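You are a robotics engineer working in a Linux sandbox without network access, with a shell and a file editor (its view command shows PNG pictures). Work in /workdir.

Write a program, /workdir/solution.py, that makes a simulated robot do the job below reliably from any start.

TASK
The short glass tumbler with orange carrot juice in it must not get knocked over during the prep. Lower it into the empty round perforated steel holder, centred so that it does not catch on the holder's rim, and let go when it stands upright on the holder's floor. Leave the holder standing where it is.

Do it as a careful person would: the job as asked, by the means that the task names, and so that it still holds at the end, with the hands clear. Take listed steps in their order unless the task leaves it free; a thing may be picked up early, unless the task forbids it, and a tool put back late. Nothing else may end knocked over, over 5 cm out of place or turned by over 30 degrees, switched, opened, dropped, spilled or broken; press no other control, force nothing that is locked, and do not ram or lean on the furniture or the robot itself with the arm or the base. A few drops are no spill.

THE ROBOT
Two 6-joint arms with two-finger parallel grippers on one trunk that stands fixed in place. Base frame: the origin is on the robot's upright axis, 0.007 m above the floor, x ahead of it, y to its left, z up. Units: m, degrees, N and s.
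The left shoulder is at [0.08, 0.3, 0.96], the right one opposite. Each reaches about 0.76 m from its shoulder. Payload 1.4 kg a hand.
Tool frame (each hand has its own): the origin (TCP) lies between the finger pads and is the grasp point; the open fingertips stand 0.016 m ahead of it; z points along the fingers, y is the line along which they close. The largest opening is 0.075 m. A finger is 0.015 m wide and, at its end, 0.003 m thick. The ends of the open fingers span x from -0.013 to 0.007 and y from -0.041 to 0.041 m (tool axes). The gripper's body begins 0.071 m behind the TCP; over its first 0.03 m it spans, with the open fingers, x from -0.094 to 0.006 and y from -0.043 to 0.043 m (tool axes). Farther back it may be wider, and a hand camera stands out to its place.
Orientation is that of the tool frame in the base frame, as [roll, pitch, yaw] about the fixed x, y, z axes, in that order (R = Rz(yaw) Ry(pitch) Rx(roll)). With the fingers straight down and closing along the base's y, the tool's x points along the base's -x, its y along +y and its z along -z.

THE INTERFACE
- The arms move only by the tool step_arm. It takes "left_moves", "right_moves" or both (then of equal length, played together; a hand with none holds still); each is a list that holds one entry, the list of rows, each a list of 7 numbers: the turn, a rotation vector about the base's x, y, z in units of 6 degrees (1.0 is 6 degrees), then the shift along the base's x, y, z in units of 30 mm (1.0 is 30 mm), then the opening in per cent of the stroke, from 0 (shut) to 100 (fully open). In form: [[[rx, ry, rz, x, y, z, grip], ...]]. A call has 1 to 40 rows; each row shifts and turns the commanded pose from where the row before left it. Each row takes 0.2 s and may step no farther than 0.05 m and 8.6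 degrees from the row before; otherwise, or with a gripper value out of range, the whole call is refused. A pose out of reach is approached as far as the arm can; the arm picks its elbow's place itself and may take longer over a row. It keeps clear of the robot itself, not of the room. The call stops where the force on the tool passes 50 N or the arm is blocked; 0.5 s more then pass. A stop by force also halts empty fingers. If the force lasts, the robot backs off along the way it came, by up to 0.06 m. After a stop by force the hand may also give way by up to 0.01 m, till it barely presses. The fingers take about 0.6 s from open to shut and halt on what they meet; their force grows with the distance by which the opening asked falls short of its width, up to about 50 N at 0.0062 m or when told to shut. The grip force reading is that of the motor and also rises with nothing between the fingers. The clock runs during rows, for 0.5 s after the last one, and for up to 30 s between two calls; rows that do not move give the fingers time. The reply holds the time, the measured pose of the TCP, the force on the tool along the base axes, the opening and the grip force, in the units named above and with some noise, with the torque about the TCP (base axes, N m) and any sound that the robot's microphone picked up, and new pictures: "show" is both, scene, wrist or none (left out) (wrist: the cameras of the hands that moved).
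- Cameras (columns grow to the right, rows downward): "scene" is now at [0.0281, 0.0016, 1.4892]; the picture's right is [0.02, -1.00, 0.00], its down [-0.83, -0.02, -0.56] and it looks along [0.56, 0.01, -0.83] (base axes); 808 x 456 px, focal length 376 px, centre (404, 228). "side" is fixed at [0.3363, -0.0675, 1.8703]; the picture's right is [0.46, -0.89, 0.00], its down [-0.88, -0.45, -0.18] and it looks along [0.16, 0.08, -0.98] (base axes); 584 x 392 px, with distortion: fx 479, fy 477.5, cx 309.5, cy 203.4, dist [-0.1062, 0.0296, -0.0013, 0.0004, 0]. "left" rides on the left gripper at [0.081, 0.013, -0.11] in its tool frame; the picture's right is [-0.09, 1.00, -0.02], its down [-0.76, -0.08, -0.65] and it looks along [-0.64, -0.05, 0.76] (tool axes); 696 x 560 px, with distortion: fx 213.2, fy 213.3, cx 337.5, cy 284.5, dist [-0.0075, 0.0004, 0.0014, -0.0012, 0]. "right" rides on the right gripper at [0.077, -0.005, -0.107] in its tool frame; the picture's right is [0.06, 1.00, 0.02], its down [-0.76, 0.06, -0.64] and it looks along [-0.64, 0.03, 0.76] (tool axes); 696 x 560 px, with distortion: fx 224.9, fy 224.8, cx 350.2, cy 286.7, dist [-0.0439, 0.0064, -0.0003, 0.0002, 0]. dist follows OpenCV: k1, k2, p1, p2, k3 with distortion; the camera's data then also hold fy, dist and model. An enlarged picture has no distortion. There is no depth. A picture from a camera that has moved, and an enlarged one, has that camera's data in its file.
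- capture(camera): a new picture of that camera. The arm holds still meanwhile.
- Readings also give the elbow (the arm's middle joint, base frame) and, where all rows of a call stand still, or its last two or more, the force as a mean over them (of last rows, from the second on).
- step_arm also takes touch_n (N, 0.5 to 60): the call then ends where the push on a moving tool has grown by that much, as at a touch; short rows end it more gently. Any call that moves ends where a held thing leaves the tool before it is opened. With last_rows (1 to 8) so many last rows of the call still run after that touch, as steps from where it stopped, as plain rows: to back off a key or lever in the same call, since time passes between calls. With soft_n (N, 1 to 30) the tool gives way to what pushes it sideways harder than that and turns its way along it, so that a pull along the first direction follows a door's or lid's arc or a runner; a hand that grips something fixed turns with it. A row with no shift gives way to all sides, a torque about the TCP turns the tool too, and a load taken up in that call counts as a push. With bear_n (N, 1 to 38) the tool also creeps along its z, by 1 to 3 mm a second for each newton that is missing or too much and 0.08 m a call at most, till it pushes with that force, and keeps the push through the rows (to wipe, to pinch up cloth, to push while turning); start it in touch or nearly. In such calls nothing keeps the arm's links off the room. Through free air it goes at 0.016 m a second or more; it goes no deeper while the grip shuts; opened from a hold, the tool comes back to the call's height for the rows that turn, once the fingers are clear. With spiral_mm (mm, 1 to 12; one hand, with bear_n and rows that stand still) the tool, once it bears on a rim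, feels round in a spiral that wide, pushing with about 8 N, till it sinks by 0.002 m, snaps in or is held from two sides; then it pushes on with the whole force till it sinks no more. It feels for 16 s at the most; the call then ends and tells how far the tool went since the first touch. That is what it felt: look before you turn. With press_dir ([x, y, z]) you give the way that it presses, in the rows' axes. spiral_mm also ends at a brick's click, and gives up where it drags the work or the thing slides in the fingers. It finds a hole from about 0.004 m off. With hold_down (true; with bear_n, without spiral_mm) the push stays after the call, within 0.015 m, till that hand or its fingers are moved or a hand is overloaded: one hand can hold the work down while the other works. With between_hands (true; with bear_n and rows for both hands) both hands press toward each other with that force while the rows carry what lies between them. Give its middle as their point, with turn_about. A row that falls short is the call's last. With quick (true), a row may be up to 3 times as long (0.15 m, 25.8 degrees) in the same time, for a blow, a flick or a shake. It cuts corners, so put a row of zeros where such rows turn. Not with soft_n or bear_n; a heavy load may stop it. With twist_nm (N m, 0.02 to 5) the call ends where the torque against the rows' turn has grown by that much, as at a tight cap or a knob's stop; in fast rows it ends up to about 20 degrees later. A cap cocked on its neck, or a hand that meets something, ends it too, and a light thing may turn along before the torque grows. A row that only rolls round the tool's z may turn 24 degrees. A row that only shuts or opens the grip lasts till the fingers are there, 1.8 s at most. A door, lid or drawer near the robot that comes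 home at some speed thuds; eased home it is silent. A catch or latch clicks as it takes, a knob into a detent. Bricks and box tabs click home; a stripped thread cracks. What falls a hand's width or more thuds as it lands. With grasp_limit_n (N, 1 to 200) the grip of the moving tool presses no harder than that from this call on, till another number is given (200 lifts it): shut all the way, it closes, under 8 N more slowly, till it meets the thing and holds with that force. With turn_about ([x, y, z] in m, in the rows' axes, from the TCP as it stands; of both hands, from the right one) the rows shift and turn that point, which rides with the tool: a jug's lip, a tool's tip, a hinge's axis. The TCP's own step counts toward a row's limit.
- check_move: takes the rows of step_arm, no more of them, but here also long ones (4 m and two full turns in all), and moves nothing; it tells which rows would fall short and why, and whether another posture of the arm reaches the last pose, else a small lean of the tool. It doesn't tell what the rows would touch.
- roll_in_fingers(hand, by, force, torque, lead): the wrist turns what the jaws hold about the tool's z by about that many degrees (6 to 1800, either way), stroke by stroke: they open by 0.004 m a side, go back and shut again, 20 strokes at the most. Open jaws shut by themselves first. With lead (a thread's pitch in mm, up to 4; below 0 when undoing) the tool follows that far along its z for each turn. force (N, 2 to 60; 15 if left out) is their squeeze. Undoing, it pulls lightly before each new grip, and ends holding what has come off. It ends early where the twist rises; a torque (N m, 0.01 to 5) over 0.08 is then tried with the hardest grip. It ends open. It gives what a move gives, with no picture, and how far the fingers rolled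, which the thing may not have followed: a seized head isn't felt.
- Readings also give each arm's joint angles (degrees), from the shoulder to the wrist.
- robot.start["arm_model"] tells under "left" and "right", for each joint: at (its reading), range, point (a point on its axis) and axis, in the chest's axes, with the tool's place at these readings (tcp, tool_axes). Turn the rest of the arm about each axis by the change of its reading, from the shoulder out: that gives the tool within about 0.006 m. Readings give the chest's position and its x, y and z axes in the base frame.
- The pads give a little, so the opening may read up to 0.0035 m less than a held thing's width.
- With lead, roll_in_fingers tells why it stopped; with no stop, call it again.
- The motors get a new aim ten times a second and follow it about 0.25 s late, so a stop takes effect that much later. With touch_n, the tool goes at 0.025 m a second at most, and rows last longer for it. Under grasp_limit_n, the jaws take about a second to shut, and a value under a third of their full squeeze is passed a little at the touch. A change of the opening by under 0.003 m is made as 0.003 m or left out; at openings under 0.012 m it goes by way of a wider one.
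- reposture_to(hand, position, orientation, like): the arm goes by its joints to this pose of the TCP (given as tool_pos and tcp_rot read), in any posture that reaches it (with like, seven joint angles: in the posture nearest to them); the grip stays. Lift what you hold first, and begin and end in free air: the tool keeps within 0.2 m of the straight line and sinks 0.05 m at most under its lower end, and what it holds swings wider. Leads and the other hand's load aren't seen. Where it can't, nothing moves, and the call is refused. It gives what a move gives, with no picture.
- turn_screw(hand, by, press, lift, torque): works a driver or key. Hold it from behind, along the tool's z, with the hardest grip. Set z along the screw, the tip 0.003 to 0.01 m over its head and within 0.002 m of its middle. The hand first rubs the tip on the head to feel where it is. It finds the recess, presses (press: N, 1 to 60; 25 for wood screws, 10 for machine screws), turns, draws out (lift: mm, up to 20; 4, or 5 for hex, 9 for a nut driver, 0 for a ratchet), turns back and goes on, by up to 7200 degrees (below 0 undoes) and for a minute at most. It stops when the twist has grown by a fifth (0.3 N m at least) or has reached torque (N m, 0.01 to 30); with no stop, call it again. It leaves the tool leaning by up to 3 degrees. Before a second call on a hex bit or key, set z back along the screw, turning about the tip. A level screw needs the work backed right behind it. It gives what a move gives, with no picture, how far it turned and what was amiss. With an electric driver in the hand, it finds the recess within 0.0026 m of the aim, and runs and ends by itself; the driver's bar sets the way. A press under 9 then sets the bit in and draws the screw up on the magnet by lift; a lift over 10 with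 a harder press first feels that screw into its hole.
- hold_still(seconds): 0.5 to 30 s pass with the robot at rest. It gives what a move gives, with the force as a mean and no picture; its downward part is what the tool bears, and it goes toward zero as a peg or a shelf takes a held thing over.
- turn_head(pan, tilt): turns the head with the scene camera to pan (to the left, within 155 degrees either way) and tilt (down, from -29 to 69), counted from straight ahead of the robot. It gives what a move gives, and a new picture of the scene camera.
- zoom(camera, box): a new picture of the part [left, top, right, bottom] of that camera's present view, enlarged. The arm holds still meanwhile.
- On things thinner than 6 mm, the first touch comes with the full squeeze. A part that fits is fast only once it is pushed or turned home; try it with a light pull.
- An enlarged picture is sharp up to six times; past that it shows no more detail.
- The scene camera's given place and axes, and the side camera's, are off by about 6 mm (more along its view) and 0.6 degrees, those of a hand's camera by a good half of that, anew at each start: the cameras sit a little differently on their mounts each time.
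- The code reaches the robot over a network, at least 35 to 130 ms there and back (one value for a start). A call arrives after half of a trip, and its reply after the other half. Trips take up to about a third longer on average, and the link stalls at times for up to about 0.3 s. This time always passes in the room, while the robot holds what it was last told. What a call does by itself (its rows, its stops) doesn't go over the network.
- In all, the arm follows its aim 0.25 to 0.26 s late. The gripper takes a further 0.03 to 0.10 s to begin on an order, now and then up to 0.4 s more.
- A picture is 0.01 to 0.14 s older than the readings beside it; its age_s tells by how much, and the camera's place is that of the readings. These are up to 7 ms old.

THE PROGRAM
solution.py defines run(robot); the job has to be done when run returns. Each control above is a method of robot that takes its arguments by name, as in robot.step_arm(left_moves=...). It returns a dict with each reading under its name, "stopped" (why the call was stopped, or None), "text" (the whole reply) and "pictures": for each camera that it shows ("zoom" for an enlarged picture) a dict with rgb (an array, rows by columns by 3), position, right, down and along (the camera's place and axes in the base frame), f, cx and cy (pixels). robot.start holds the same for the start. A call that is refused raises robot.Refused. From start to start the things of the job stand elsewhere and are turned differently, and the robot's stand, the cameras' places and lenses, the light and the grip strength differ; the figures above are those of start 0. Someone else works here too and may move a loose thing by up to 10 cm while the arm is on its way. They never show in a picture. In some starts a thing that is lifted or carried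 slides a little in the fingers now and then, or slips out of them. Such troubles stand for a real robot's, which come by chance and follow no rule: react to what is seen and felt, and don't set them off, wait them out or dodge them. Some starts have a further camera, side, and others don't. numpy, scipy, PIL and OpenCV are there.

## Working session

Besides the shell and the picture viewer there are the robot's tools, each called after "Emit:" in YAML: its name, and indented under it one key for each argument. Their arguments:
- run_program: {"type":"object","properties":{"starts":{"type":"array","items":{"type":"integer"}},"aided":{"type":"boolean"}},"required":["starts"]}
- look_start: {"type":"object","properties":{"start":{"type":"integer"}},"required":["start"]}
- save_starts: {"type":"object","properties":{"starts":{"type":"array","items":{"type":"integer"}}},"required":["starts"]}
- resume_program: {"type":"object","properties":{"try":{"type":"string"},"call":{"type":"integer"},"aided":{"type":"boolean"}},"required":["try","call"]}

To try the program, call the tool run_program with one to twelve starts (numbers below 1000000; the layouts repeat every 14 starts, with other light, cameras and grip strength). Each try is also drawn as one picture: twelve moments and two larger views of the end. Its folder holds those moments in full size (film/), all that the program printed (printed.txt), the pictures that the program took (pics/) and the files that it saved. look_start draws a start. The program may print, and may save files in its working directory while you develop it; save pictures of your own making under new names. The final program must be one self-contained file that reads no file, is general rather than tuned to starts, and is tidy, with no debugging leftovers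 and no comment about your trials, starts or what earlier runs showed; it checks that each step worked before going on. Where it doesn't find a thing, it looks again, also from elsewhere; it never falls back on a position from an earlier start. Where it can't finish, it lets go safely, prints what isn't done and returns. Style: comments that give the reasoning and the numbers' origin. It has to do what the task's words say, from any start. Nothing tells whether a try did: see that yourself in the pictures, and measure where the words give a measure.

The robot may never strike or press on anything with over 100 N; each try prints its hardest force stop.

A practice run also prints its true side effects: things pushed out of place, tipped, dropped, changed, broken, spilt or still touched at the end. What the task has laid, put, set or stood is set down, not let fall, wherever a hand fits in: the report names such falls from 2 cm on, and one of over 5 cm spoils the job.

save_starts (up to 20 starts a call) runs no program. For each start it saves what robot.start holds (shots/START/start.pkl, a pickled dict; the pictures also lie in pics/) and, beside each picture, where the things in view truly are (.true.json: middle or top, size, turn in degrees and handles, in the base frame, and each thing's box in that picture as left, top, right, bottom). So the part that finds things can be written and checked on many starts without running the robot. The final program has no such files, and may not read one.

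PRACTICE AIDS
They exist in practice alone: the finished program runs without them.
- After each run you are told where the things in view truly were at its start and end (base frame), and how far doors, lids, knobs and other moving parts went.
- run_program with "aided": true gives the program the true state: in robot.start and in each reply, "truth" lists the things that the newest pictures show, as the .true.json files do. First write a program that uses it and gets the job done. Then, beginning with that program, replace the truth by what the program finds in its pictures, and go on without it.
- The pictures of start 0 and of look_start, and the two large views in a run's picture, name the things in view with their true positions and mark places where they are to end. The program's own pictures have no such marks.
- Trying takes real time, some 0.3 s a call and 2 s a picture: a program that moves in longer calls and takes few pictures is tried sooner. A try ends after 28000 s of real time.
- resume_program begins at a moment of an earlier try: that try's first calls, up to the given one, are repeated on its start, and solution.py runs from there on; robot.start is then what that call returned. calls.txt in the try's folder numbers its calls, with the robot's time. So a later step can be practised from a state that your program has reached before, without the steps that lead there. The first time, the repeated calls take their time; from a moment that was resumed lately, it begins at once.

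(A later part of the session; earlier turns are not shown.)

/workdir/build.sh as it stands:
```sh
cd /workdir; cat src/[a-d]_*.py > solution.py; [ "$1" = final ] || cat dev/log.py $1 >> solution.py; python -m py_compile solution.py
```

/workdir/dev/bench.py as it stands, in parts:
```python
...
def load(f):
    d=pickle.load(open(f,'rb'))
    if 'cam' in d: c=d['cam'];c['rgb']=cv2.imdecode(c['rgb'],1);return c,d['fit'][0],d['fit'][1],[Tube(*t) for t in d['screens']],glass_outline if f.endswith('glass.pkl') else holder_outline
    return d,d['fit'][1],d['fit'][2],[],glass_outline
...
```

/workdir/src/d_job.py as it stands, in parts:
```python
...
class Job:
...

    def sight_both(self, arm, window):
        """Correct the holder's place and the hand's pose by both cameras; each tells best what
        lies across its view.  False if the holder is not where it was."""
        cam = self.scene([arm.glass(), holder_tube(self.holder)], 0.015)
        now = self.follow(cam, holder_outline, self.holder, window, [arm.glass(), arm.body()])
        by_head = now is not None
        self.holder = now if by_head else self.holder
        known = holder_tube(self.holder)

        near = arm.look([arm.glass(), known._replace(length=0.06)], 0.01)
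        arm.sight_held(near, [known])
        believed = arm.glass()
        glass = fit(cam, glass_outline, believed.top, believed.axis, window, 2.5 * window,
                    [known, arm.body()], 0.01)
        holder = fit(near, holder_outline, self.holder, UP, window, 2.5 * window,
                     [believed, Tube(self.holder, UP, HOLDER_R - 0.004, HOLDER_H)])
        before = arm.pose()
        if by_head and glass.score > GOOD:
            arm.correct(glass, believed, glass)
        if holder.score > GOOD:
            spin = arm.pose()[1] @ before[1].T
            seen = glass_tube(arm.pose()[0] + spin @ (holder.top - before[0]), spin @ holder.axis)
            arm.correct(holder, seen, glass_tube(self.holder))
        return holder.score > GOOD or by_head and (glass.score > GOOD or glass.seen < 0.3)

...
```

Emit:
run_program:
  starts: [1,11,30,3]
  aided: true

```text
start 1: the program crashed; ended at 139 s after 83 calls; force stops 0; side effects: the hand isn't clear of glass; picture: runs/022_start1/film.png
truly, at the start (base frame, m): tumbler middle [0.477, -0.093, 0.948], turned -172.0 degrees; cutlery holder top [0.459, 0.089, 0.904], turned 42.0 degrees; measuring jug middle [0.486, -0.366, 0.974], turned 18.0 degrees; steel cutlery holder middle [0.459, 0.089, 0.955], turned 42.0 degrees; tea towel middle [0.502, 0.544, 0.904], its own corners [[0.383, 0.38, 0.903], [0.388, 0.382, 0.904], [0.387, 0.388, 0.906], [0.387, 0.393, 0.908]], 26% lying open; tongs middle [0.657, 0.186, 0.917], turned -86.0 degrees; spinach leaf middle [0.633, -0.493, 0.984], turned -115.0 degrees; kale sprig middle [0.641, -0.515, 0.968], turned -80.0 degrees; spinach leaf middle [0.649, -0.439, 0.981], turned -132.0 degrees; carrot chunk middle [0.658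, -0.443, 0.968], turned -112.0 degrees; kale sprig middle [0.677, -0.51, 0.993], turned 172.0 degrees; kale sprig middle [0.67, -0.482, 0.945], turned 63.0 degrees
truly, at the end (base frame, m): tumbler middle [0.487, -0.084, 0.948], turned -180.0 degrees; cutlery holder top [0.459, 0.089, 0.904], turned 42.0 degrees; steel cutlery holder middle [0.459, 0.089, 0.955], turned 42.0 degrees; apple piece middle [0.688, -0.282, 0.99], turned -101.0 degrees; apple piece middle [0.72, -0.247, 0.99], turned -64.0 degrees; measuring jug middle [0.486, -0.366, 0.974], turned 18.0 degrees; apple piece middle [0.713, -0.306, 0.975], turned -142.0 degrees; apple piece middle [0.759, -0.281, 0.982], turned -97.0 degrees; kale sprig middle [0.695, -0.36, 0.976], turned -79.0 degrees; apple piece middle [0.74, -0.326, 0.974], turned -115.0 degrees; tea towel middle [0.502, 0.544, 0.904], its own corners [[0.383, 0.38, 0.903], [0.388, 0.382, 0.904], [0.387, 0.388, 0.906], [0.387, 0.393, 0.908]], 26% lying open; apple piece middle [0.8, -0.284, 0.954], turned -51.0 degrees; kale sprig middle [0.746, -0.371, 0.973], turned -115.0 degrees; spinach leaf middle [0.649, -0.439, 0.981], turned -132.0 degrees; carrot chunk middle [0.686, -0.422, 0.978], turned -107.0 degrees; carrot chunk middle [0.658, -0.443, 0.968], turned -112.0 degrees
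30 depth 29.5 -> 29.4 w 6.1 -> 6.1 turn 0.5
30 depth 28.3 -> 28.1 w 6.1 -> 6.1 turn 0.5
26 the glass has left the fingers  | T g-h [  28. -173.   -7.] tilt 0 g [0.487, -0.0
Traceback (most recent call last):
  File "solution.py", line 1057, in run
    j.take(arm,j.holder-SUNK*UP if spot is None else spot);d0=(arm.held[0]-TIP)@arm.held[1];w0=arm.opening;a0=arm.held[1]
    ~~~~~~^^^^^^^^^^^^^^^^^^^^^^^^^^^^^^^^^^^^^^^^^^^^^^^^
  File "solution.py", line 1030, in f
    r=o(s,*a,**k);x=''
  File "solution.py", line 819, in take
    self.weight = arm.lift(0.025, self.weight)
                  ~~~~~~~~^^^^^^^^^^^^^^^^^^^^
  File "solution.py", line 548, in lift
    self.move(pos, rot, FINE, touching=True)
    ~~~~~~~~~^^^^^^^^^^^^^^^^^^^^^^^^^^^^^^^
  File "solution.py", line 1022, in _mv
    try: _move(s,pos,rot,speed,touching)
         ~~~~~^^^^^^^^^^^^^^^^^^^^^^^^^^
  File "solution.py", line 525, in move
    self.send(poses)
    ~~~~~~~~~^^^^^^^
  File "solution.py", line 492, in send
    raise Trouble("the glass has left the fingers")
<run_path>.Trouble: the glass has left the fingers

During handling of the above exception, another exception occurred:

Traceback (most recent call last):
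  File "solution.py", line 1064, in run
    print(d,str(e)[:50],_tr()[:50]);j.back_off(arm)
                                    ~~~~~~~~~~^^^^^
  File "solution.py", line 1030, in f
    r=o(s,*a,**k);x=''
  File "solution.py", line 961, in back_off
    arm.bring(TIP, flat(tip) + (self.holder[2] + 0.05) * UP, hand_rot(tilt), FINE)
    ~~~~~~~~~^^^^^^^^^^^^^^^^^^^^^^^^^^^^^^^^^^^^^^^^^^^^^^^^^^^^^^^^^^^^^^^^^^^^^
  File "solution.py", line 536, in bring
    self.move(*self.pose_for(anchor, place, upright)[:2], speed)
    ~~~~~~~~~^^^^^^^^^^^^^^^^^^^^^^^^^^^^^^^^^^^^^^^^^^^^^^^^^^^
  File "solution.py", line 1022, in _mv
    try: _move(s,pos,rot,speed,touching)
         ~~~~~^^^^^^^^^^^^^^^^^^^^^^^^^^
  File "solution.py", line 525, in move
    self.send(poses)
    ~~~~~~~~~^^^^^^^
  File "solution.py", line 490, in send
    raise Trouble(reply["stopped"] or f"the {self.name} arm fell short")
<run_path>.Trouble: stopped in row 1 (right hand): the held thing left the tool; the commanded pose is now the measured one

start 11: the program ran to its end; ended at 458 s after 301 calls; force stops 0; side effects: glass tipped; spilled 79 ml or g; glass was dropped, not set down; something was spilt; picture: runs/022_start11/film.png
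truly, at the start (base frame, m): tumbler middle [0.468, -0.1, 0.958], turned 36.0 degrees; cutlery holder top [0.452, 0.144, 0.915], turned 143.0 degrees; deli tub lid middle [0.45, 0.341, 1.004], turned 125.0 degrees; small deli tub middle [0.45, 0.341, 0.959], turned 125.0 degrees; tea towel middle [0.461, 0.607, 0.915], its own corners [[0.364, 0.43, 0.913], [0.369, 0.432, 0.915], [0.367, 0.438, 0.916], [0.367, 0.443, 0.919]], 26% lying open; cotton candy middle [0.568, -0.266, 1.004], turned -145.0 degrees; second prep counter cupboard door middle [0.444, -0.302, 0.518], turned to 0.0 degrees (shut 0.0, open 94.0); steel cutlery holder middle [0.452, 0.144, 0.965], turned 143.0 degrees; pulp cup middle [0.66, -0.092, 0.966], turned -113.0 degrees; spinach leaf middle [0.723, -0.404, 0.994], turned -107.0 degrees
truly, at the end (base frame, m): tumbler middle [0.55, 0.04, 0.95], turned -29.0 degrees; cutlery holder top [0.452, 0.144, 0.915], turned 143.0 degrees; deli tub lid middle [0.45, 0.341, 1.004], turned 125.0 degrees; small deli tub middle [0.45, 0.341, 0.959], turned 125.0 degrees; tea towel middle [0.461, 0.607, 0.915], its own corners [[0.364, 0.43, 0.913], [0.369, 0.432, 0.915], [0.367, 0.438, 0.916], [0.367, 0.443, 0.919]], 26% lying open; cotton candy middle [0.568, -0.266, 1.004], turned -145.0 degrees; steel cutlery holder middle [0.452, 0.144, 0.965], turned 143.0 degrees
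truly, parts that move: second prep counter cupboard door turns from 0 (shut) to 94 (open) degrees: 0 at the start, 0 to 0 on the way, 0 at the end
30 depth 30.1 -> 30.9 w 6.1 -> 6.1 turn 1.5
30 depth 29.7 -> 29.3 w 5.8 -> 5.8 turn 0.2
26 depth 22.5 -> 21.9 w 5.2 -> 5.2 turn 0.6
26 depth 22.9 -> 22.9 w 5.2 -> 5.2 turn 0.8
22 depth 22.0 -> 21.6 w 5.2 -> 5.2 turn 1.5
22 depth 22.2 -> 21.8 w 5.2 -> 5.2 turn 1.1
17 depth 12.8 -> 12.3 w 4.3 -> 4.3 turn 2.5
17 stopped in row 14 (left hand): the held thing left  | T g-h [  98. -104.  -15.] tilt 87 g [0.55, 0.04

start 30: the program ran to its end; ended at 188 s after 125 calls; force stops 0; side effects: deli tub tipped; spilled 9 ml or g; deli tub was pushed out of place; glass was dropped, not set down; something was spilt; picture: runs/022_start30/film.png
truly, at the start (base frame, m): tumbler middle [0.625, -0.076, 0.966], turned -39.0 degrees; cutlery holder top [0.467, 0.044, 0.922], turned 142.0 degrees; water bottle middle [0.498, 0.236, 1.007], turned -149.0 degrees; white bottle cap middle [0.498, 0.236, 1.089], turned -149.0 degrees; steel cutlery holder middle [0.467, 0.044, 0.973], turned 142.0 degrees; deli tub lid middle [0.53, -0.269, 1.012], turned 12.0 degrees; tea towel middle [0.508, 0.572, 0.923], its own corners [[0.382, 0.414, 0.921], [0.387, 0.415, 0.922], [0.386, 0.422, 0.924], [0.387, 0.427, 0.926]], 26% lying open; spinach leaf middle [0.592, -0.47, 1.001], turned -117.0 degrees; small deli tub middle [0.53, -0.269, 0.966], turned 12.0 degrees; kale sprig middle [0.599, -0.492, 0.986], turned -82.0 degrees; spinach leaf middle [0.61, -0.417, 0.999], turned -134.0 degrees; carrot chunk middle [0.619, -0.421, 0.986], turned -115.0 degrees; kale sprig middle [0.635, -0.489, 1.011], turned 169.0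 degrees; kale sprig middle [0.629, -0.461, 0.964], turned 60.0 degrees; carrot chunk middle [0.648, -0.402, 0.996], turned -110.0 degrees; tongs middle [0.703, 0.168, 0.935], turned -44.0 degrees
truly, at the end (base frame, m): tumbler middle [0.717, -0.159, 0.966], turned -78.0 degrees; cutlery holder top [0.467, 0.044, 0.922], turned 142.0 degrees; white bottle cap middle [0.498, 0.236, 1.089], turned -149.0 degrees; spinach leaf middle [0.592, -0.47, 1.001], turned -117.0 degrees; small deli tub middle [0.532, -0.275, 0.957], turned -41.0 degrees; water bottle middle [0.498, 0.236, 1.007], turned -149.0 degrees; spinach leaf middle [0.611, -0.417, 0.998], turned -129.0 degrees; tea towel middle [0.508, 0.572, 0.923], its own corners [[0.382, 0.414, 0.921], [0.387, 0.415, 0.922], [0.386, 0.422, 0.924], [0.387, 0.427, 0.926]], 26% lying open; kale sprig middle [0.599, -0.492, 0.985], turned -82.0 degrees; carrot chunk middle [0.619, -0.421, 0.984], turned -114.0 degrees; kale sprig middle [0.635, -0.49, 1.011], turned 168.0 degrees; deli tub lid middle [0.574, -0.257, 0.961], turned -41.0 degrees; carrot chunk middle [0.648, -0.401, 0.995], turned -109.0 degrees; kale sprig middle [0.629, -0.461, 0.963], turned 60.0 degrees; kale sprig middle [0.654, -0.34, 0.993], turned -77.0 degrees; kale sprig middle [0.662, -0.368, 0.972], turned -154.0 degrees
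30 stopped in row 1 (right hand): the held thing left  | T g-h [ 250. -203.   -7.] tilt 0 g [0.717, -0.1
30 the glass is no longer where it was seen  | T g-h [ 250. -203.   -7.] tilt 0 g [0.717, -0.1
26 the glass is no longer where it was seen  | T g-h [ 250. -203.   -7.] tilt 0 g [0.717, -0.1
26 the glass is no longer where it was seen  | T g-h [ 250. -203.   -7.] tilt 0 g [0.717, -0.1
22 the glass is no longer where it was seen  | T g-h [ 250. -203.   -7.] tilt 0 g [0.717, -0.1
22 the glass is no longer where it was seen  | T g-h [ 250. -203.   -7.] tilt 0 g [0.717, -0.1
17 the glass is no longer where it was seen  | T g-h [ 250. -203.   -7.] tilt 0 g [0.717, -0.1
17 the glass is no longer where it was seen  | T g-h [ 250. -203.   -7.] tilt 0 g [0.717, -0.1

start 3: the program ran to its end; ended at 345 s after 220 calls; force stops 0; side effects: glass tipped; spilled 79 ml or g; something was spilt; picture: runs/022_start3/film.png
truly, at the start (base frame, m): tumbler middle [0.448, -0.003, 0.965], turned 153.0 degrees; cutlery holder top [0.513, 0.154, 0.922], turned -116.0 degrees; cooking spray can middle [0.5, 0.357, 1.018], turned -117.0 degrees; grey spray cap middle [0.5, 0.357, 1.106], turned -117.0 degrees; steel cutlery holder middle [0.513, 0.154, 0.972], turned -116.0 degrees; marker pen middle [0.348, -0.694, 0.928], turned -66.0 degrees; tongs middle [0.691, 0.389, 0.934], turned -75.0 degrees; spinach leaf middle [0.635, -0.293, 1.001], turned -119.0 degrees; kale sprig middle [0.641, -0.316, 0.985], turned -84.0 degrees
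truly, at the end (base frame, m): tumbler middle [0.573, 0.055, 0.957], turned 147.0 degrees; cutlery holder top [0.518, 0.165, 0.922], turned -113.0 degrees; grey spray cap middle [0.5, 0.357, 1.106], turned -117.0 degrees; cooking spray can middle [0.5, 0.357, 1.018], turned -117.0 degrees; marker pen middle [0.348, -0.694, 0.928], turned -66.0 degrees; spinach leaf middle [0.635, -0.293, 1.001], turned -119.0 degrees; steel cutlery holder middle [0.518, 0.165, 0.972], turned -113.0 degrees; kale sprig middle [0.641, -0.316, 0.985], turned -84.0 degrees; kale sprig middle [0.678, -0.314, 1.011], turned 167.0 degrees; spinach leaf middle [0.655, -0.241, 0.998], turned -133.0 degrees; carrot chunk middle [0.663, -0.245, 0.985], turned -116.0 degrees
30 depth 28.7 -> 29.7 w 6.6 -> 6.6 turn 0.7
30 depth 29.9 -> 29.3 w 6.6 -> 6.6 turn 0.9
26 depth 26.1 -> 26.4 w 5.6 -> 5.6 turn 0.8
26 depth 24.8 -> 23.6 w 5.8 -> 5.1 turn 3.3
22 depth 21.3 -> 17.2 w 5.4 -> 4.5 turn 2.7
22 stopped in row 17 (left hand): the held thing left  | T g-h [  47. -105.  -14.] tilt 84 g [0.565, 0.0
```

```bash
cd /workdir && grep -n -B9 -A1 '## back_off' runs/022_start11/log.txt | cut -c1-200; echo; grep -n -B9 -A1 '## back_off' runs/022_start3/log.txt | cut -c1-200; echo; sed -n 26,62p runs/022_start30/log.txt | cut -c1-200; echo; tail -n 4 runs/022_start1/log.txt | cut -c1-200
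```

```text
297-  f072_sight_glass_glass W sc 0.85 seen 1.00 d [ 1.3  0.7 -1.8] da [ 0. -0.] 
298-## sight_glass shift [-0.8 -1.8 -0.1] skew [-1.4  1.4]   | T g-h [   9. -241.   -7.] tilt 0 g [0.461, -0.097, 0.958] h [0.452, 0.144]
299-mv l - [ 486  -65 1006] tilt 40 miss [-1.2  0.2  1.4] w 30.4 t 408
300-  f073_sight_glass_glass W sc 0.81 seen 1.00 d [-0.   0.2 -0.1] da [-0. -0.] 
301-## sight_glass shift [-0.8 -2.   0. ] skew [-1.4  1.4]   | T g-h [   9. -241.   -7.] tilt 0 g [0.461, -0.097, 0.958] h [0.452, 0.144]
302-mv l T0.32 [ 484  -66 1034] tilt 40 miss [-1.1 -0.9  2. ] w 4.6 t 413
303-  f074_sight_held_glass W sc 0.73 seen 1.00 d [ 2.1  0.8 -2.7] da [-2.1 -2. ] up [ 0.  -0.3]
304-## take shift [-0.8 -2.   0. ] skew [-1.7  1.4] depth 16.1 lat -36.5 est g-h [   6.9 -239.3   20.9] tilt 2.5   | T g-h [  11. -239.   21.] tilt 3 g [0.463, -0.095, 0.986] h [0.452, 0.144]
305-mv l L0.29 [ 479  -58 1085] tilt 45 miss [-0.1 -2.7  8.5] w 0.0 t 417
306:## back_off shift [-0.8 -2.   0. ] skew [-1.7  1.4]   | T g-h [  98. -104.  -15.] tilt 87 g [0.55, 0.04, 0.95] h [0.452, 0.144]
307-mv l - [ 268  121 1161] tilt 40 miss [0.1 0.5 3.1] w 0.0 t 420

204-  f054_sight_glass_glass W sc 0.82 seen 1.00 d [-0.7 -0.7 -0.1] da [0.  0.1] 
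205-## sight_glass shift [-4.5 -5.5  7.3] skew [ 0.5 -2. ]   | T g-h [ -61. -156.   -7.] tilt 0 g [0.452, -0.002, 0.965] h [0.513, 0.154]
206-mv l - [ 471   26 1010] tilt 38 miss [ 0.2 -0.5 -0.3] w 30.2 t 294
207-  f055_sight_glass_glass W sc 0.77 seen 1.00 d [ 0.1  0.1 -0.2] da [ 0.2 -0. ] 
208-## sight_glass shift [-4.5 -5.5  7.6] skew [ 0.4 -2.1]   | T g-h [ -61. -156.   -7.] tilt 0 g [0.452, -0.002, 0.965] h [0.513, 0.154]
209-mv l T1.04 [ 471   23 1037] tilt 38 miss [-1.6 -0.5  1.9] w 5.6 t 297
210-  f056_sight_held_glass W sc 0.71 seen 1.00 d [ 2.6  0.6 -1.9] da [-1.9 -2.7] up [-0.2 -0.1]
211-## take shift [-4.5 -5.5  7.6] skew [ 0.3 -1.9] depth 22.2 lat -36.5 est g-h [ -59.2 -157.5   20.2] tilt 2.6   | T g-h [ -59. -156.   19.] tilt 3 g [0.454, -0.002, 0.991] h [0.513, 0.154]
212-mv l L1.00 [ 471   26 1089] tilt 38 miss [  8.1 -12.7  18.7] w 0.0 t 302
213:## back_off shift [-4.5 -5.5  7.6] skew [ 0.3 -1.9]   | T g-h [  47. -105.  -14.] tilt 84 g [0.565, 0.06, 0.958] h [0.518, 0.165]
214-mv l - [ 286  145 1161] tilt 40 miss [1.8 0.9 1.8] w 0.0 t 305

mv r - [ 634 -121 1008] tilt 49 miss [-0.7  1.1 -2. ] w 30.6 t 33
mv r - [ 634 -121 1008] tilt 49 miss [ 0.3 -0.5 -1.2] w 30.6 t 34
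  f010_sight_glass_glass W sc 0.63 seen 1.00 d [ 1.1 -2.7  0.4] da [ 0.4 -0.2] 
## sight_glass shift [-11.1 -11.6   9.1] skew [-0.4 -0.1]   | T g-h [ 158. -120.   -7.] tilt 0 g [0.625, -0.076, 0.966] h [0.467, 0.044]
mv r T0.30 [ 633 -118 1034] tilt 49 miss [-0.4  0.3  4. ] w 9.2 t 39
  f011_sight_held_glass W sc 0.70 seen 1.00 d [ 3.1 -3.9 -0.9] da [-1.4  1. ] up [-0.7  0.1]
## take shift [-11.1 -11.6   9.1] skew [-0.4  0.5] depth 30.1 lat 33.8 est g-h [ 157.7 -122.    22.1] tilt 1.7   | T g-h [ 162. -122.   22.] tilt 2 g [0.629, -0.078, 0.995] h [0.467, 0.044]
mv r L0.25 [ 627 -121 1087] tilt 54 miss [-1.1 -0.4  4.2] w 9.2 t 42
mv r L0.25 [ 620 -124 1137] tilt 60 miss [ 0.1  1.6 -7.3] w 12.2 t 45
mv r L0.25 [ 620 -124 1137] tilt 60 miss [1.9 2.2 1.5] w 0.0 t 46
## back_off shift [-11.1 -11.6   9.1] skew [-0.4  0.5]   | T g-h [ 250. -203.   -7.] tilt 0 g [0.717, -0.159, 0.966] h [0.467, 0.044]
mv r - [ 322 -217 1161] tilt 40 miss [-0.4 -0.7  4.2] w 0.0 t 50
mv r - [ 298 -437 1161] tilt 40 miss [ 0.4  0.4 -2.1] w 0.0 t 53
  f012_find_holder S sc 0.75 seen 1.00 d [ 0.8  0.1 -0.8] da [-0.2 -0.4] 
  find_ perforated 0.95
  f013_survey_glass S sc 0.27 seen 0.41 d [-8.3  1.3 -5.1] da [-0.6  0.7] 
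  f014_find_glass S sc 0.54 seen 1.00 d [-2.4  0.   4.5] da [-1.9 -0.1] 
## survey  False  | T g-h [ 250. -203.   -7.] tilt 0 g [0.717, -0.159, 0.966] h [0.467, 0.044]
mv r - [ 329 -247 1161] tilt 40 miss [ 0.9 -0.2 -3.5] w 29.9 t 59
mv r - [ 479 -237 1124] tilt 31 miss [0.7 2.  1.9] w 29.9 t 61
mv r - [ 636 -226 1092] tilt 52 miss [-1.8  0.5  1.1] w 29.9 t 63
  f015_follow_glass S sc 0.50 seen 1.00 d [-11.6   1.9  11.4] da [ 0.1 -0.2] 
  f016_sight_glass_glass W sc 0.43 seen 1.00 d [ 8.9  5.4 -9.1] da [ 1.6 -3.2] 
## back_off shift [-11.1 -11.6   9.1] skew [-0.4  0.5]   | T g-h [ 250. -203.   -7.] tilt 0 g [0.717, -0.159, 0.966] h [0.467, 0.044]
mv r - [ 332 -265 1161] tilt 40 miss [ 2.  -2.3  0.5] w 29.9 t 67
mv r - [ 298 -437 1161] tilt 40 miss [-2.3  2.4  0.4] w 29.9 t 70
  f017_find_holder S sc 0.76 seen 1.00 d [-7.4 -0.5  8. ] da [-0.1 -0.4] 
  find_ perforated 0.95
  f018_survey_glass S sc 0.27 seen 0.41 d [-9.3  1.  -4.3] da [-0.7  0.5] 
  f019_find_glass S sc 0.56 seen 1.00 d [-6.2  0.6  7.4] da [-2.4 -0.1] 
## survey  False  | T g-h [ 250. -203.   -7.] tilt 0 g [0.717, -0.159, 0.966] h [0.467, 0.044]
mv r - [ 329 -247 1161] tilt 40 miss [ 2.7  2.  -2.3] w 29.9 t 76
mv r - [ 479 -236 1127] tilt 32 miss [-3.9 -0.6  0.9] w 29.9 t 78
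mv r - [ 631 -226 1097] tilt 52 miss [ 2.3 -0.5 -0.1] w 29.9 t 80
  f020_follow_glass S sc 0.50 seen 1.00 d [-9.   1.6  9.3] da [ 0.1 -0.1] 
  f021_sight_glass_glass W sc 0.45 seen 1.00 d [-0.8 -0.2 -0.4] da [ 0.2 -2.4] 
## sight_glass shift [-10.5  -8.   11.6] skew [-2.8  0.4]   | T g-h [ 250. -203.   -7.] tilt 0 g [0.717, -0.159, 0.966] h [0.467, 0.044]

  f028_sight_glass_glass W sc 0.77 seen 1.00 d [-0.3  0.7 -0.4] da [-0.   0.1] 
## sight_glass shift [-14.6   2.2  20.8] skew [ 1.9 -1.7]   | T g-h [  22. -180.   -7.] tilt 0 g [0.481, -0.091, 0.948] h [0.459, 0.089]
mv r T0.85 [ 483 -125 1027] tilt 38 miss [ 9.9  5.1 12.9] w 0.0 t 138
mv r - [ 493 -120 1089] tilt 42 miss [  0.9  -0.6 -49.4] w 0.0 t 139
```

View /workdir/runs/022_start30/film.png

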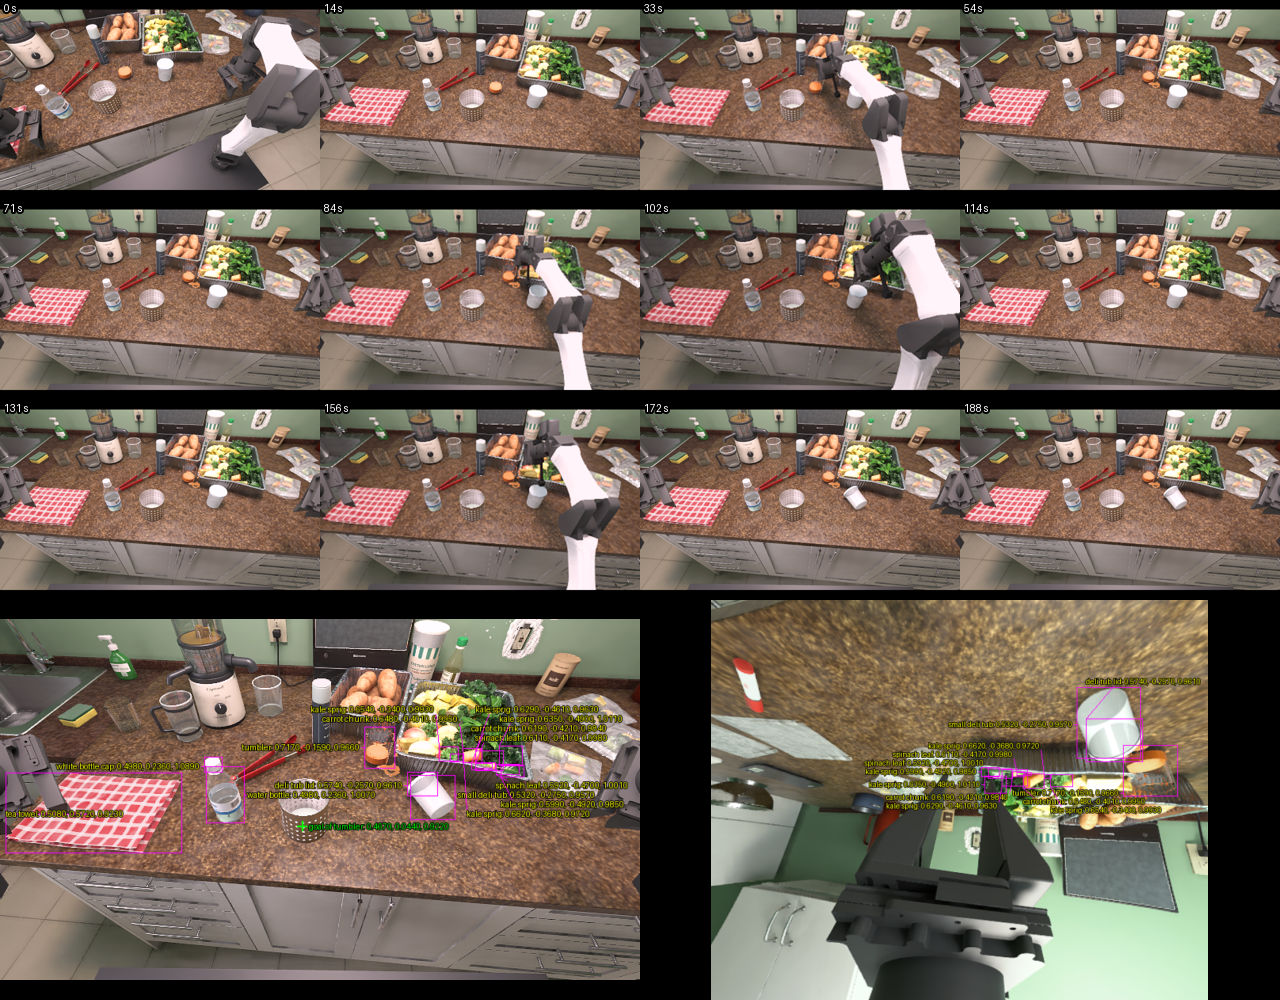

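```bash
cd /workdir && for d in runs/0*; do g=$(grep -c '## take' $d/log.txt 2>/dev/null); s=$(grep -c -E 'left the|thing left' $d/printed.txt); ws=$(grep -E '^mv . [LT]0?[0-9]' $d/log.txt 2>/dev/null | sed 's/.* w \([0-9.]*\) .*/\1/' | uniq | awk '$1<12.5' | tr '\n' ' '); echo "$(basename $d) g=$g slips=$s w: $ws"; done | grep -v -E '^01[5-9]|^020'
```

```text
002_start1 g= slips=0 w: 
003_start1 g= slips=0 w: 
004_start1 g= slips=0 w: 
005_start0 g= slips=0 w: 
005_start12 g= slips=0 w: 
005_start2 g= slips=0 w: 
005_start3 g= slips=0 w: 
005_start7 g= slips=0 w: 
005_start9 g= slips=0 w: 
006_start1 g= slips=1 w: 
006_start11 g= slips=1 w: 
006_start8 g= slips=0 w: 
008_start3 g=0 slips=0 w: 
009_start3 g=5 slips=1 w: 
010_start0 g=0 slips=0 w: 
010_start3 g=0 slips=0 w: 
010_start9 g=0 slips=0 w: 
011_start3 g=1 slips=0 w: 
011_start9 g=0 slips=0 w: 
012_start0 g=2 slips=0 w: 5.1 4.6 4.6 4.4 4.0 3.3 3.1 2.6 
012_start12 g=1 slips=0 w: 4.8 
012_start2 g=1 slips=0 w: 5.2 4.8 5.2 4.8 
012_start6 g=3 slips=0 w: 5.5 4.6 4.4 4.2 
012_start7 g=1 slips=0 w: 4.3 
012_start9 g=2 slips=0 w: 5.9 5.8 4.1 4.0 
013_start15 g=1 slips=0 w: 4.2 
013_start18 g=1 slips=0 w: 4.3 
013_start19 g=1 slips=0 w: 4.0 3.6 3.2 
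013_start20 g=2 slips=0 w: 6.1 3.8 
013_start22 g=1 slips=0 w: 4.4 
013_start23 g=3 slips=1 w: 5.4 5.1 4.8 0.0 5.1 
013_start24 g=2 slips=0 w: 5.4 4.5 12.4 
013_start26 g=1 slips=0 w: 5.1 4.2 
014_start1 g=1 slips=2 w: 0.0 5.3 0.0 
014_start11 g=1 slips=1 w: 4.6 0.0 
014_start23 g=2 slips=0 w: 6.4 5.8 5.4 
014_start24 g=2 slips=0 w: 6.1 4.7 
014_start27 g=1 slips=0 w: 5.3 
014_start28 g=2 slips=0 w: 5.2 4.8 
014_start30 g=2 slips=1 w: 5.1 0.0 5.1 4.8 4.4 4.1 
014_start31 g=1 slips=0 w: 5.3 4.9 
021_start1 g=1 slips=0 w: 7.7 6.7 
021_start11 g=1 slips=0 w: 7.0 
021_start30 g=0 slips=0 w: 
022_start1 g=2 slips=4 w: 6.1 5.9 5.4 6.1 0.0 
022_start11 g=8 slips=1 w: 6.1 5.8 5.2 5.2 5.2 5.2 4.3 4.6 4.3 4.6 0.0 
022_start3 g=6 slips=1 w: 6.6 6.6 5.8 5.6 5.8 5.1 5.4 4.5 4.3 5.6 0.0 
022_start30 g=1 slips=1 w: 9.2 12.2 0.0 
```

```bash
cd /workdir && sed -n 24,31p runs/022_start30/calls.txt; cat > dev/x_slip.py <<'EOF'

def run(robot):
    import numpy as np
    def show(tag,r):
        g=[t for t in r.get('truth',[]) if t['name']=='tumbler']
        print(tag,r.get('t'),'z',r.get('right_tool_pos'),'w',r.get('right_grip_width'),'ff',r.get('right_finger_force'),(g[0]['centre'],g[0]['tilt']) if g else '',(r['stopped'] or '')[:20])
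    show('start',robot.start)
    for k in range(10):
        r=robot.capture(camera='right');show('c',r)
    r=robot.hold_still(seconds=0.5);show('h',r)
EOF
sh build.sh dev/x_slip.py
```

```text
24 38.7 s step_arm
25 38.7 s zoom
26 42.3 s step_arm
27 45.4 s step_arm
28 46.3 s step_arm
29 49.6 s step_arm
30 53.2 s step_arm
31 54.3 s turn_head
```

Emit:
resume_program:
  try: "022_start30"
  call: 27
  aided: true

```text
start 30: the program ran to its end; ended at 47 s after 11 calls; force stops 0; side effects: spilled 9 ml or g; glass was dropped, not set down; something was spilt; picture: runs/023_start30/film.png
truly, at the start (base frame, m): tumbler middle [0.625, -0.076, 0.966], turned -39.0 degrees; cutlery holder top [0.467, 0.044, 0.922], turned 142.0 degrees; water bottle middle [0.498, 0.236, 1.007], turned -149.0 degrees; white bottle cap middle [0.498, 0.236, 1.089], turned -149.0 degrees; steel cutlery holder middle [0.467, 0.044, 0.973], turned 142.0 degrees; deli tub lid middle [0.53, -0.269, 1.012], turned 12.0 degrees; tea towel middle [0.508, 0.572, 0.923], its own corners [[0.382, 0.414, 0.921], [0.387, 0.415, 0.922], [0.386, 0.422, 0.924], [0.387, 0.427, 0.926]], 26% lying open; spinach leaf middle [0.592, -0.47, 1.001], turned -117.0 degrees; small deli tub middle [0.53, -0.269, 0.966], turned 12.0 degrees; kale sprig middle [0.599, -0.492, 0.986], turned -82.0 degrees; spinach leaf middle [0.61, -0.417, 0.999], turned -134.0 degrees; carrot chunk middle [0.619, -0.421, 0.986], turned -115.0 degrees; kale sprig middle [0.635, -0.489, 1.011], turned 169.0 degrees; kale sprig middle [0.629, -0.461, 0.964], turned 60.0 degrees; carrot chunk middle [0.648, -0.402, 0.996], turned -110.0 degrees; tongs middle [0.703, 0.168, 0.935], turned -44.0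 degrees
truly, at the end (base frame, m): tumbler middle [0.717, -0.159, 0.966], turned -78.0 degrees; cutlery holder top [0.467, 0.044, 0.922], turned 142.0 degrees; apple piece middle [0.69, -0.227, 1.008], turned -67.0 degrees; grey spray cap middle [0.779, 0.009, 1.111], turned -43.0 degrees; apple piece middle [0.656, -0.261, 1.008], turned -103.0 degrees; apple piece middle [0.677, -0.236, 0.961], turned 121.0 degrees; deli tub lid middle [0.53, -0.269, 1.012], turned 12.0 degrees; cooking spray can middle [0.779, 0.009, 1.021], turned -43.0 degrees; apple piece middle [0.728, -0.265, 1.001], turned -100.0 degrees; apple piece middle [0.68, -0.287, 0.993], turned -143.0 degrees; small deli tub middle [0.53, -0.269, 0.966], turned 12.0 degrees; apple piece middle [0.704, -0.311, 0.994], turned -120.0 degrees; sweet potato middle [0.852, -0.161, 0.996], turned -70.0 degrees; kale sprig middle [0.654, -0.34, 0.993], turned -77.0 degrees; apple piece middle [0.679, -0.324, 0.972], turned -4.0 degrees; steel cutlery holder middle [0.467, 0.044, 0.973], turned 142.0 degrees
start 45.4 z [0.6307, -0.1104, 1.1204] w 0.0122 ff 0.1 ([0.647, -0.098, 1.002], 20) 
c None z None w None ff None ([0.66, -0.115, 0.975], 10) 
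c None z None w None ff None ([0.68, -0.143, 0.991], 37) 
c None z None w None ff None ([0.692, -0.147, 0.976], 22) 
c None z None w None ff None ([0.693, -0.139, 0.974], 8) 
c None z None w None ff None ([0.695, -0.144, 0.976], 6) 
c None z None w None ff None ([0.702, -0.145, 0.976], 7) 
c None z None w None ff None ([0.705, -0.152, 0.97], 1) 
c None z None w None ff None ([0.713, -0.152, 0.969], 4) 
c None z None w None ff None ([0.713, -0.155, 0.971], 5) 
c None z None w None ff None ([0.713, -0.158, 0.968], 3) 
h 47.1 z [0.6333, -0.1096, 1.1244] w 0.0 ff 35.0 ([0.717, -0.159, 0.966], 0)
```

```bash
cd /workdir && for d in 014_start30 013_start19 012_start0 013_start26 014_start31 012_start2 012_start6; do echo == $d; grep -E '^mv . [LT]|## take|## sight_both' runs/$d/log.txt | sed -E 's/^mv . ([LT][0-9.]*) \[ *[-0-9]+ +[-0-9]+ +([-0-9]+)\].* w ([0-9.]+) t ([0-9]+)/z\2 w\3 t\4;/; s/^## (take|sight_both).*depth ([-0-9.]+).*T g-h.* tilt ([0-9]+) g.*/[\1 d\2 tl\3]/' | sed 's/sight_both //' | tr '\n' ' ' | cut -c1-1100; echo; done
```

```text
== 014_start30
z1049 w5.1 t35; [take d15.7 tl4] z1101 w0.0 t38; z1048 w5.1 t69; [take d15.8 tl1] z1100 w5.1 t73; z1150 w5.1 t76; z1150 w5.1 t78; z1151 w5.1 t80; z1152 w4.8 t82; z1152 w4.8 t83; [d14.5 tl3] z1144 w4.8 t85; [d14.6 tl2] z1135 w4.8 t87; [d14.7 tl0] z1104 w4.8 t92; [d14.5 tl0] z1079 w4.4 t95; [d14.5 tl3] z1057 w4.4 t97; [d14.5 tl2] z1041 w4.4 t99; z1041 w4.4 t100; z1041 w4.4 t102; [d14.5 tl2] z1031 w4.4 t103; [d14.5 tl3] z1025 w4.4 t105; z1025 w4.1 t106; z1026 w4.1 t108; z1030 w4.1 t109; z1030 w13.3 t111; 

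== 013_start19
z1033 w4.0 t37; [take d13.7 tl2] z1082 w4.0 t39; z1137 w4.0 t41; z1137 w4.0 t42; z1138 w4.0 t44; z1139 w4.0 t46; z1140 w4.0 t47; z1140 w3.6 t49; z1140 w3.6 t51; [d14.3 tl7] z1130 w3.6 t54; [d13.9 tl1] z1121 w3.2 t56; [d12.9 tl1] z1091 w3.2 t61; [d12.6 tl1] z1067 w3.2 t64; [d12.8 tl1] z1044 w3.2 t67; [d12.8 tl4] z1028 w3.2 t69; [d12.8 tl4] z1018 w3.2 t71; [d12.8 tl4] z1012 w3.2 t72; z1012 w3.2 t74; z1013 w3.2 t75; z1016 w3.2 t77; z1017 w13.3 t78; 

== 012_start0
z1017 w5.1 t37; [take d17.8 tl3] z1031 w5.1 t38; z1031 w5.1 t40; z1031 w5.1 t42; z1007 w4.6 t43; z999 w4.6 t45; z991 w4.6 t47; z991 w4.6 t48; z989 w4.6 t50; z993 w4.6 t51; z993 w19.6 t52; z1019 w4.6 t91; [take d16.5 tl3] z1069 w4.4 t93; z1119 w4.4 t95; z1117 w4.4 t96; z1118 w4.4 t98; z1119 w4.0 t100; z1119 w4.0 t102; z1119 w4.0 t104; [d7.4 tl13] z1117 w4.0 t106; z1117 w3.3 t107; z1117 w3.3 t109; [d10.8 tl13] z1105 w3.1 t111; [d11.4 tl11] z1075 w3.1 t114; [d11.2 tl8] z1051 w3.1 t117; z1051 w3.1 t118; [d11.2 tl5] z1029 w3.1 t120; [d11.2 tl3] z1014 w3.1 t122; z1014 w2.6 t124; [d11.2 tl4] z1004 w2.6 t126; [d11.2 tl2] z998 w2.6 t128; z998 w2.6 t129; z997 w2.6 t131; z1000 w2.6 t132; z1001 w12.8 t133; 

== 013_start26
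z1040 w5.1 t37; z1040 w5.1 t39; [take d14.3 tl3] z1093 w5.1 t41; z1144 w5.1 t43; z1144 w4.2 t44; z1146 w4.2 t46; [d10.1 tl7] z1140 w4.2 t48; [d10.2 tl5] z1131 w4.2 t50; [d10.5 tl4] z1100 w4.2 t53; [d11.0 tl1] z1075 w4.2 t57; [d8.5 tl0] z1055 w4.2 t61; [d8.5 tl2] z1039 w4.2 t63; z1039 w4.2 t64; [d8.5 tl2] z1029 w4.2 t66; [d8.5 tl2] z1023 w4.2 t68; z1023 w4.2 t70; z1019 w4.2 t71; z1023 w4.2 t72; z1023 w13.1 t74; 

== 014_start31
z1029 w5.3 t35; [take d19.0 tl2] z1079 w5.3 t39; z1132 w5.3 t43; z1132 w5.3 t45; z1132 w4.9 t47; z1133 w4.9 t49; [d19.8 tl3] z1113 w4.9 t51; z1113 w4.9 t52; z1113 w4.9 t54; [d19.8 tl1] z1082 w4.9 t58; [d21.1 tl0] z1056 w4.9 t61; [d21.1 tl0] z1034 w4.9 t64; [d21.1 tl1] z1018 w4.9 t66; [d21.1 tl0] z1008 w4.9 t68; [d21.1 tl0] z1002 w4.9 t70; z1002 w4.9 t71; z1000 w4.9 t73; z1004 w4.9 t74; z1004 w12.9 t75; 

== 012_start2
z1046 w5.2 t47; [take d11.7 tl1] z1098 w4.8 t49; z1147 w4.8 t51; z1150 w4.8 t53; z1150 w4.8 t55; z1150 w4.8 t56; z1150 w4.8 t58; [d12.4 tl3] z1139 w4.8 t60; [d11.9 tl0] z1130 w4.8 t63; [d11.8 tl0] z1100 w4.8 t68; [d11.9 tl0] z1074 w4.8 t71; [d11.9 tl1] z1052 w4.8 t74; [d11.9 tl2] z1036 w4.8 t76; [d11.9 tl2] z1026 w4.8 t77; z1026 w4.8 t79; [d11.9 tl1] z1020 w5.2 t81; z1020 w4.8 t82; z1018 w4.8 t83; z1022 w4.8 t85; z1023 w12.9 t86; 

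== 012_start6
z1032 w5.5 t52; z1032 w5.5 t54; [take d12.1 tl4] z1053 w5.5 t56; z1053 w5.5 t57; z1053 w5.5 t59; z1052 w5.5 t61; z1053 w5.5 t63; z1054 w5.5 t65; z1026 w5.5 t66; z1010 w5.5 t72; z1002 w5.5 t74; z1002 w5.5 t75; z1005 w5.5 t76; z1009 w5.5 t78; z1009 w20.6 t79; z1039 w4.6 t122; [take d12.0 tl0] z1088 w4.6 t124; z1142 w4.4 t126; z1141 w4.4 t128; z1142 w4.4 t130; [d10.5 tl12] z1132 w4.4 t133; z1132 w4.4 t134; [d10.9 tl10] z1123 w4.4 t136; [d10.2 tl9] z1094 w4.4 t139; [d10.8 tl5] z1069 w4.4 t143; [d10.8 tl6] z1047 w4.4 t146; [d10.8 tl7] z1031 w4.4 t148; [d10.8 tl7] z1021 w4.4 t150; [d10.8 tl7] z1083 w4.4 t153; z1142 w4.4 t155; z1142 w4.4 t156; z1142 w4.4 t158; z1142 w4.4 t160; z1142 w4.4 t162; z1142 w4.4 t163; z1084 w4.4 t165; z1029 w4.4 t167; z1021 w4.4 t169; z1013 w4.4 t170; z1013 w4.4 t172; z1012 w4.4 t173; z1016 w4.4 t175; z1016 w20.4 t177; z1039 w4.2 t215; [take d11.5 tl1] z1091 w4.2 t217; z1141 w4.2 t219; z1142 w4.2 t221; z1142 w4.2 t223; [d12.0 tl12] z1132 w4.2 t225; [d12.2 tl10] z1123 w4.2 t227; z1123 w4.2 t229; z1123 w4.2 t230; [d11.9 tl8] z1093 w4.2 t233; z1093 w4.2 t234; z1093 w4
```

```bash
cd /workdir && grep -E '^mv|sight_glass_glass|## sight_glass' runs/022_start30/log.txt | sed -n '28,200p' | cut -c1-110 | awk 'NR<12 || /t 1[4-7][0-9]/ || (NR>42 && NR<66)'; cat dev/t_plan.py; python - <<'EOF'
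import json,glob
f=sorted(glob.glob('/workdir/shots/2/pics/*scene*.true.json'))[0]
for t in json.load(open(f))[:8]: print(t)
EOF
```

```text
mv r - [ 479 -237 1124] tilt 31 miss [0.7 2.  1.9] w 29.9 t 61
mv r - [ 636 -226 1092] tilt 52 miss [-1.8  0.5  1.1] w 29.9 t 63
  f016_sight_glass_glass W sc 0.43 seen 1.00 d [ 8.9  5.4 -9.1] da [ 1.6 -3.2] 
mv r - [ 332 -265 1161] tilt 40 miss [ 2.  -2.3  0.5] w 29.9 t 67
mv r - [ 298 -437 1161] tilt 40 miss [-2.3  2.4  0.4] w 29.9 t 70
mv r - [ 329 -247 1161] tilt 40 miss [ 2.7  2.  -2.3] w 29.9 t 76
mv r - [ 479 -236 1127] tilt 32 miss [-3.9 -0.6  0.9] w 29.9 t 78
mv r - [ 631 -226 1097] tilt 52 miss [ 2.3 -0.5 -0.1] w 29.9 t 80
  f021_sight_glass_glass W sc 0.45 seen 1.00 d [-0.8 -0.2 -0.4] da [ 0.2 -2.4] 
## sight_glass shift [-10.5  -8.   11.6] skew [-2.8  0.4]   | T g-h [ 250. -203.   -7.] tilt 0 g [0.717, -0.15
mv r - [ 731 -209 1048] tilt 66 miss [-2.6  0.9 -0.1] w 29.9 t 84
mv r - [ 332 -265 1161] tilt 40 miss [-2.1  0.5  1. ] w 29.9 t 142
mv r - [ 298 -437 1161] tilt 40 miss [ 2.  -0.3 -4.8] w 29.9 t 145
mv r - [ 330 -249 1161] tilt 40 miss [-6.3 -1.8  2. ] w 29.9 t 152
mv r - [ 478 -240 1129] tilt 31 miss [ 2.1 -1.  -0.1] w 29.9 t 153
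mv r - [ 635 -230 1095] tilt 51 miss [0.4 2.2 2.2] w 29.9 t 155
mv r - [ 736 -212 1046] tilt 72 miss [-0.7 -1.4 -3.3] w 29.9 t 159
mv r - [ 734 -214 1079] tilt 75 miss [ 0.7  3.  -0.8] w 29.9 t 162
mv r - [ 332 -264 1161] tilt 40 miss [-0.9  0.4 -2.9] w 29.9 t 166
mv r - [ 298 -437 1161] tilt 40 miss [ 1.3 -0.8 -1.6] w 29.9 t 169
mv r - [ 329 -247 1161] tilt 40 miss [-2.2 -0.5  1.9] w 29.9 t 175
mv r - [ 476 -237 1134] tilt 34 miss [-0.2 -0.1 -0.6] w 29.9 t 177
mv r - [ 626 -227 1104] tilt 54 miss [-1.3  1.6 -1.6] w 29.9 t 179
  f048_sight_glass_glass W sc 0.44 seen 1.00 d [ 1.7 -6.  -1.9] da [-1.6  0.3] 
mv r - [ 332 -264 1161] tilt 40 miss [1.6 0.5 3.9] w 29.9 t 183
mv r - [ 298 -437 1161] tilt 40 miss [-0.7 -0.6  2.6] w 29.9 t 186
import pickle,os,sys,time,json,glob
exec(''.join(open(f).read() for f in sorted(glob.glob('src/[a-d]_*.py'))))
np.set_printoptions(suppress=True,precision=3,linewidth=200)
ims=[]
for s in map(int,sys.argv[1:]):
    class R: start=pickle.load(open(f'shots/{s}/start.pkl','rb'))
    th={}
    for f in glob.glob(f'shots/{s}/pics/*.true.json'):
        for t in json.load(open(f))['things']: th[t['name']]=t
    j=Job(R);cam=R.start['pictures']['scene']
    j.glass=np.array(th['tumbler']['centre'])+0.045*UP;j.holder=np.array(th['steel cutlery holder']['centre'])+0.052*UP
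    j.spots=free_spots(cam,j.glass,j.holder)
    im=cam['rgb'][:,:,::-1].copy()
    for u,v in project(cam,j.spots-GLASS_H*UP): cv2.circle(im,(int(u),int(v)),1,(255,0,255),-1)
    out=[]
    for k in range(4):
        arm,spot=j.plan();goal=j.holder-SUNK*UP if spot is None else spot
        out.append('%s side %d tilt %.0f %s'%(arm.name,j.free_side(arm),j.grasp_tilt(arm,j.glass,goal),spot))
        if spot is None: break
        j.glass=spot;u,v=project(cam,spot-GLASS_H*UP);cv2.circle(im,(int(u),int(v)),5,(0,255,0),-1)
    print(s,' | '.join(out));cv2.putText(im,str(s),(170,60),0,1,(0,0,255),2);ims.append(im[20:300,160:650])
while len(ims)%3: ims.append(ims[0]*0)
cv2.imwrite('my/plan.png',np.vstack([np.hstack(ims[i:i+3]) for i in range(0,len(ims),3)]))Traceback (most recent call last):
  File "<stdin>", line 3, in <module>
KeyError: slice(None, 8, None)
```

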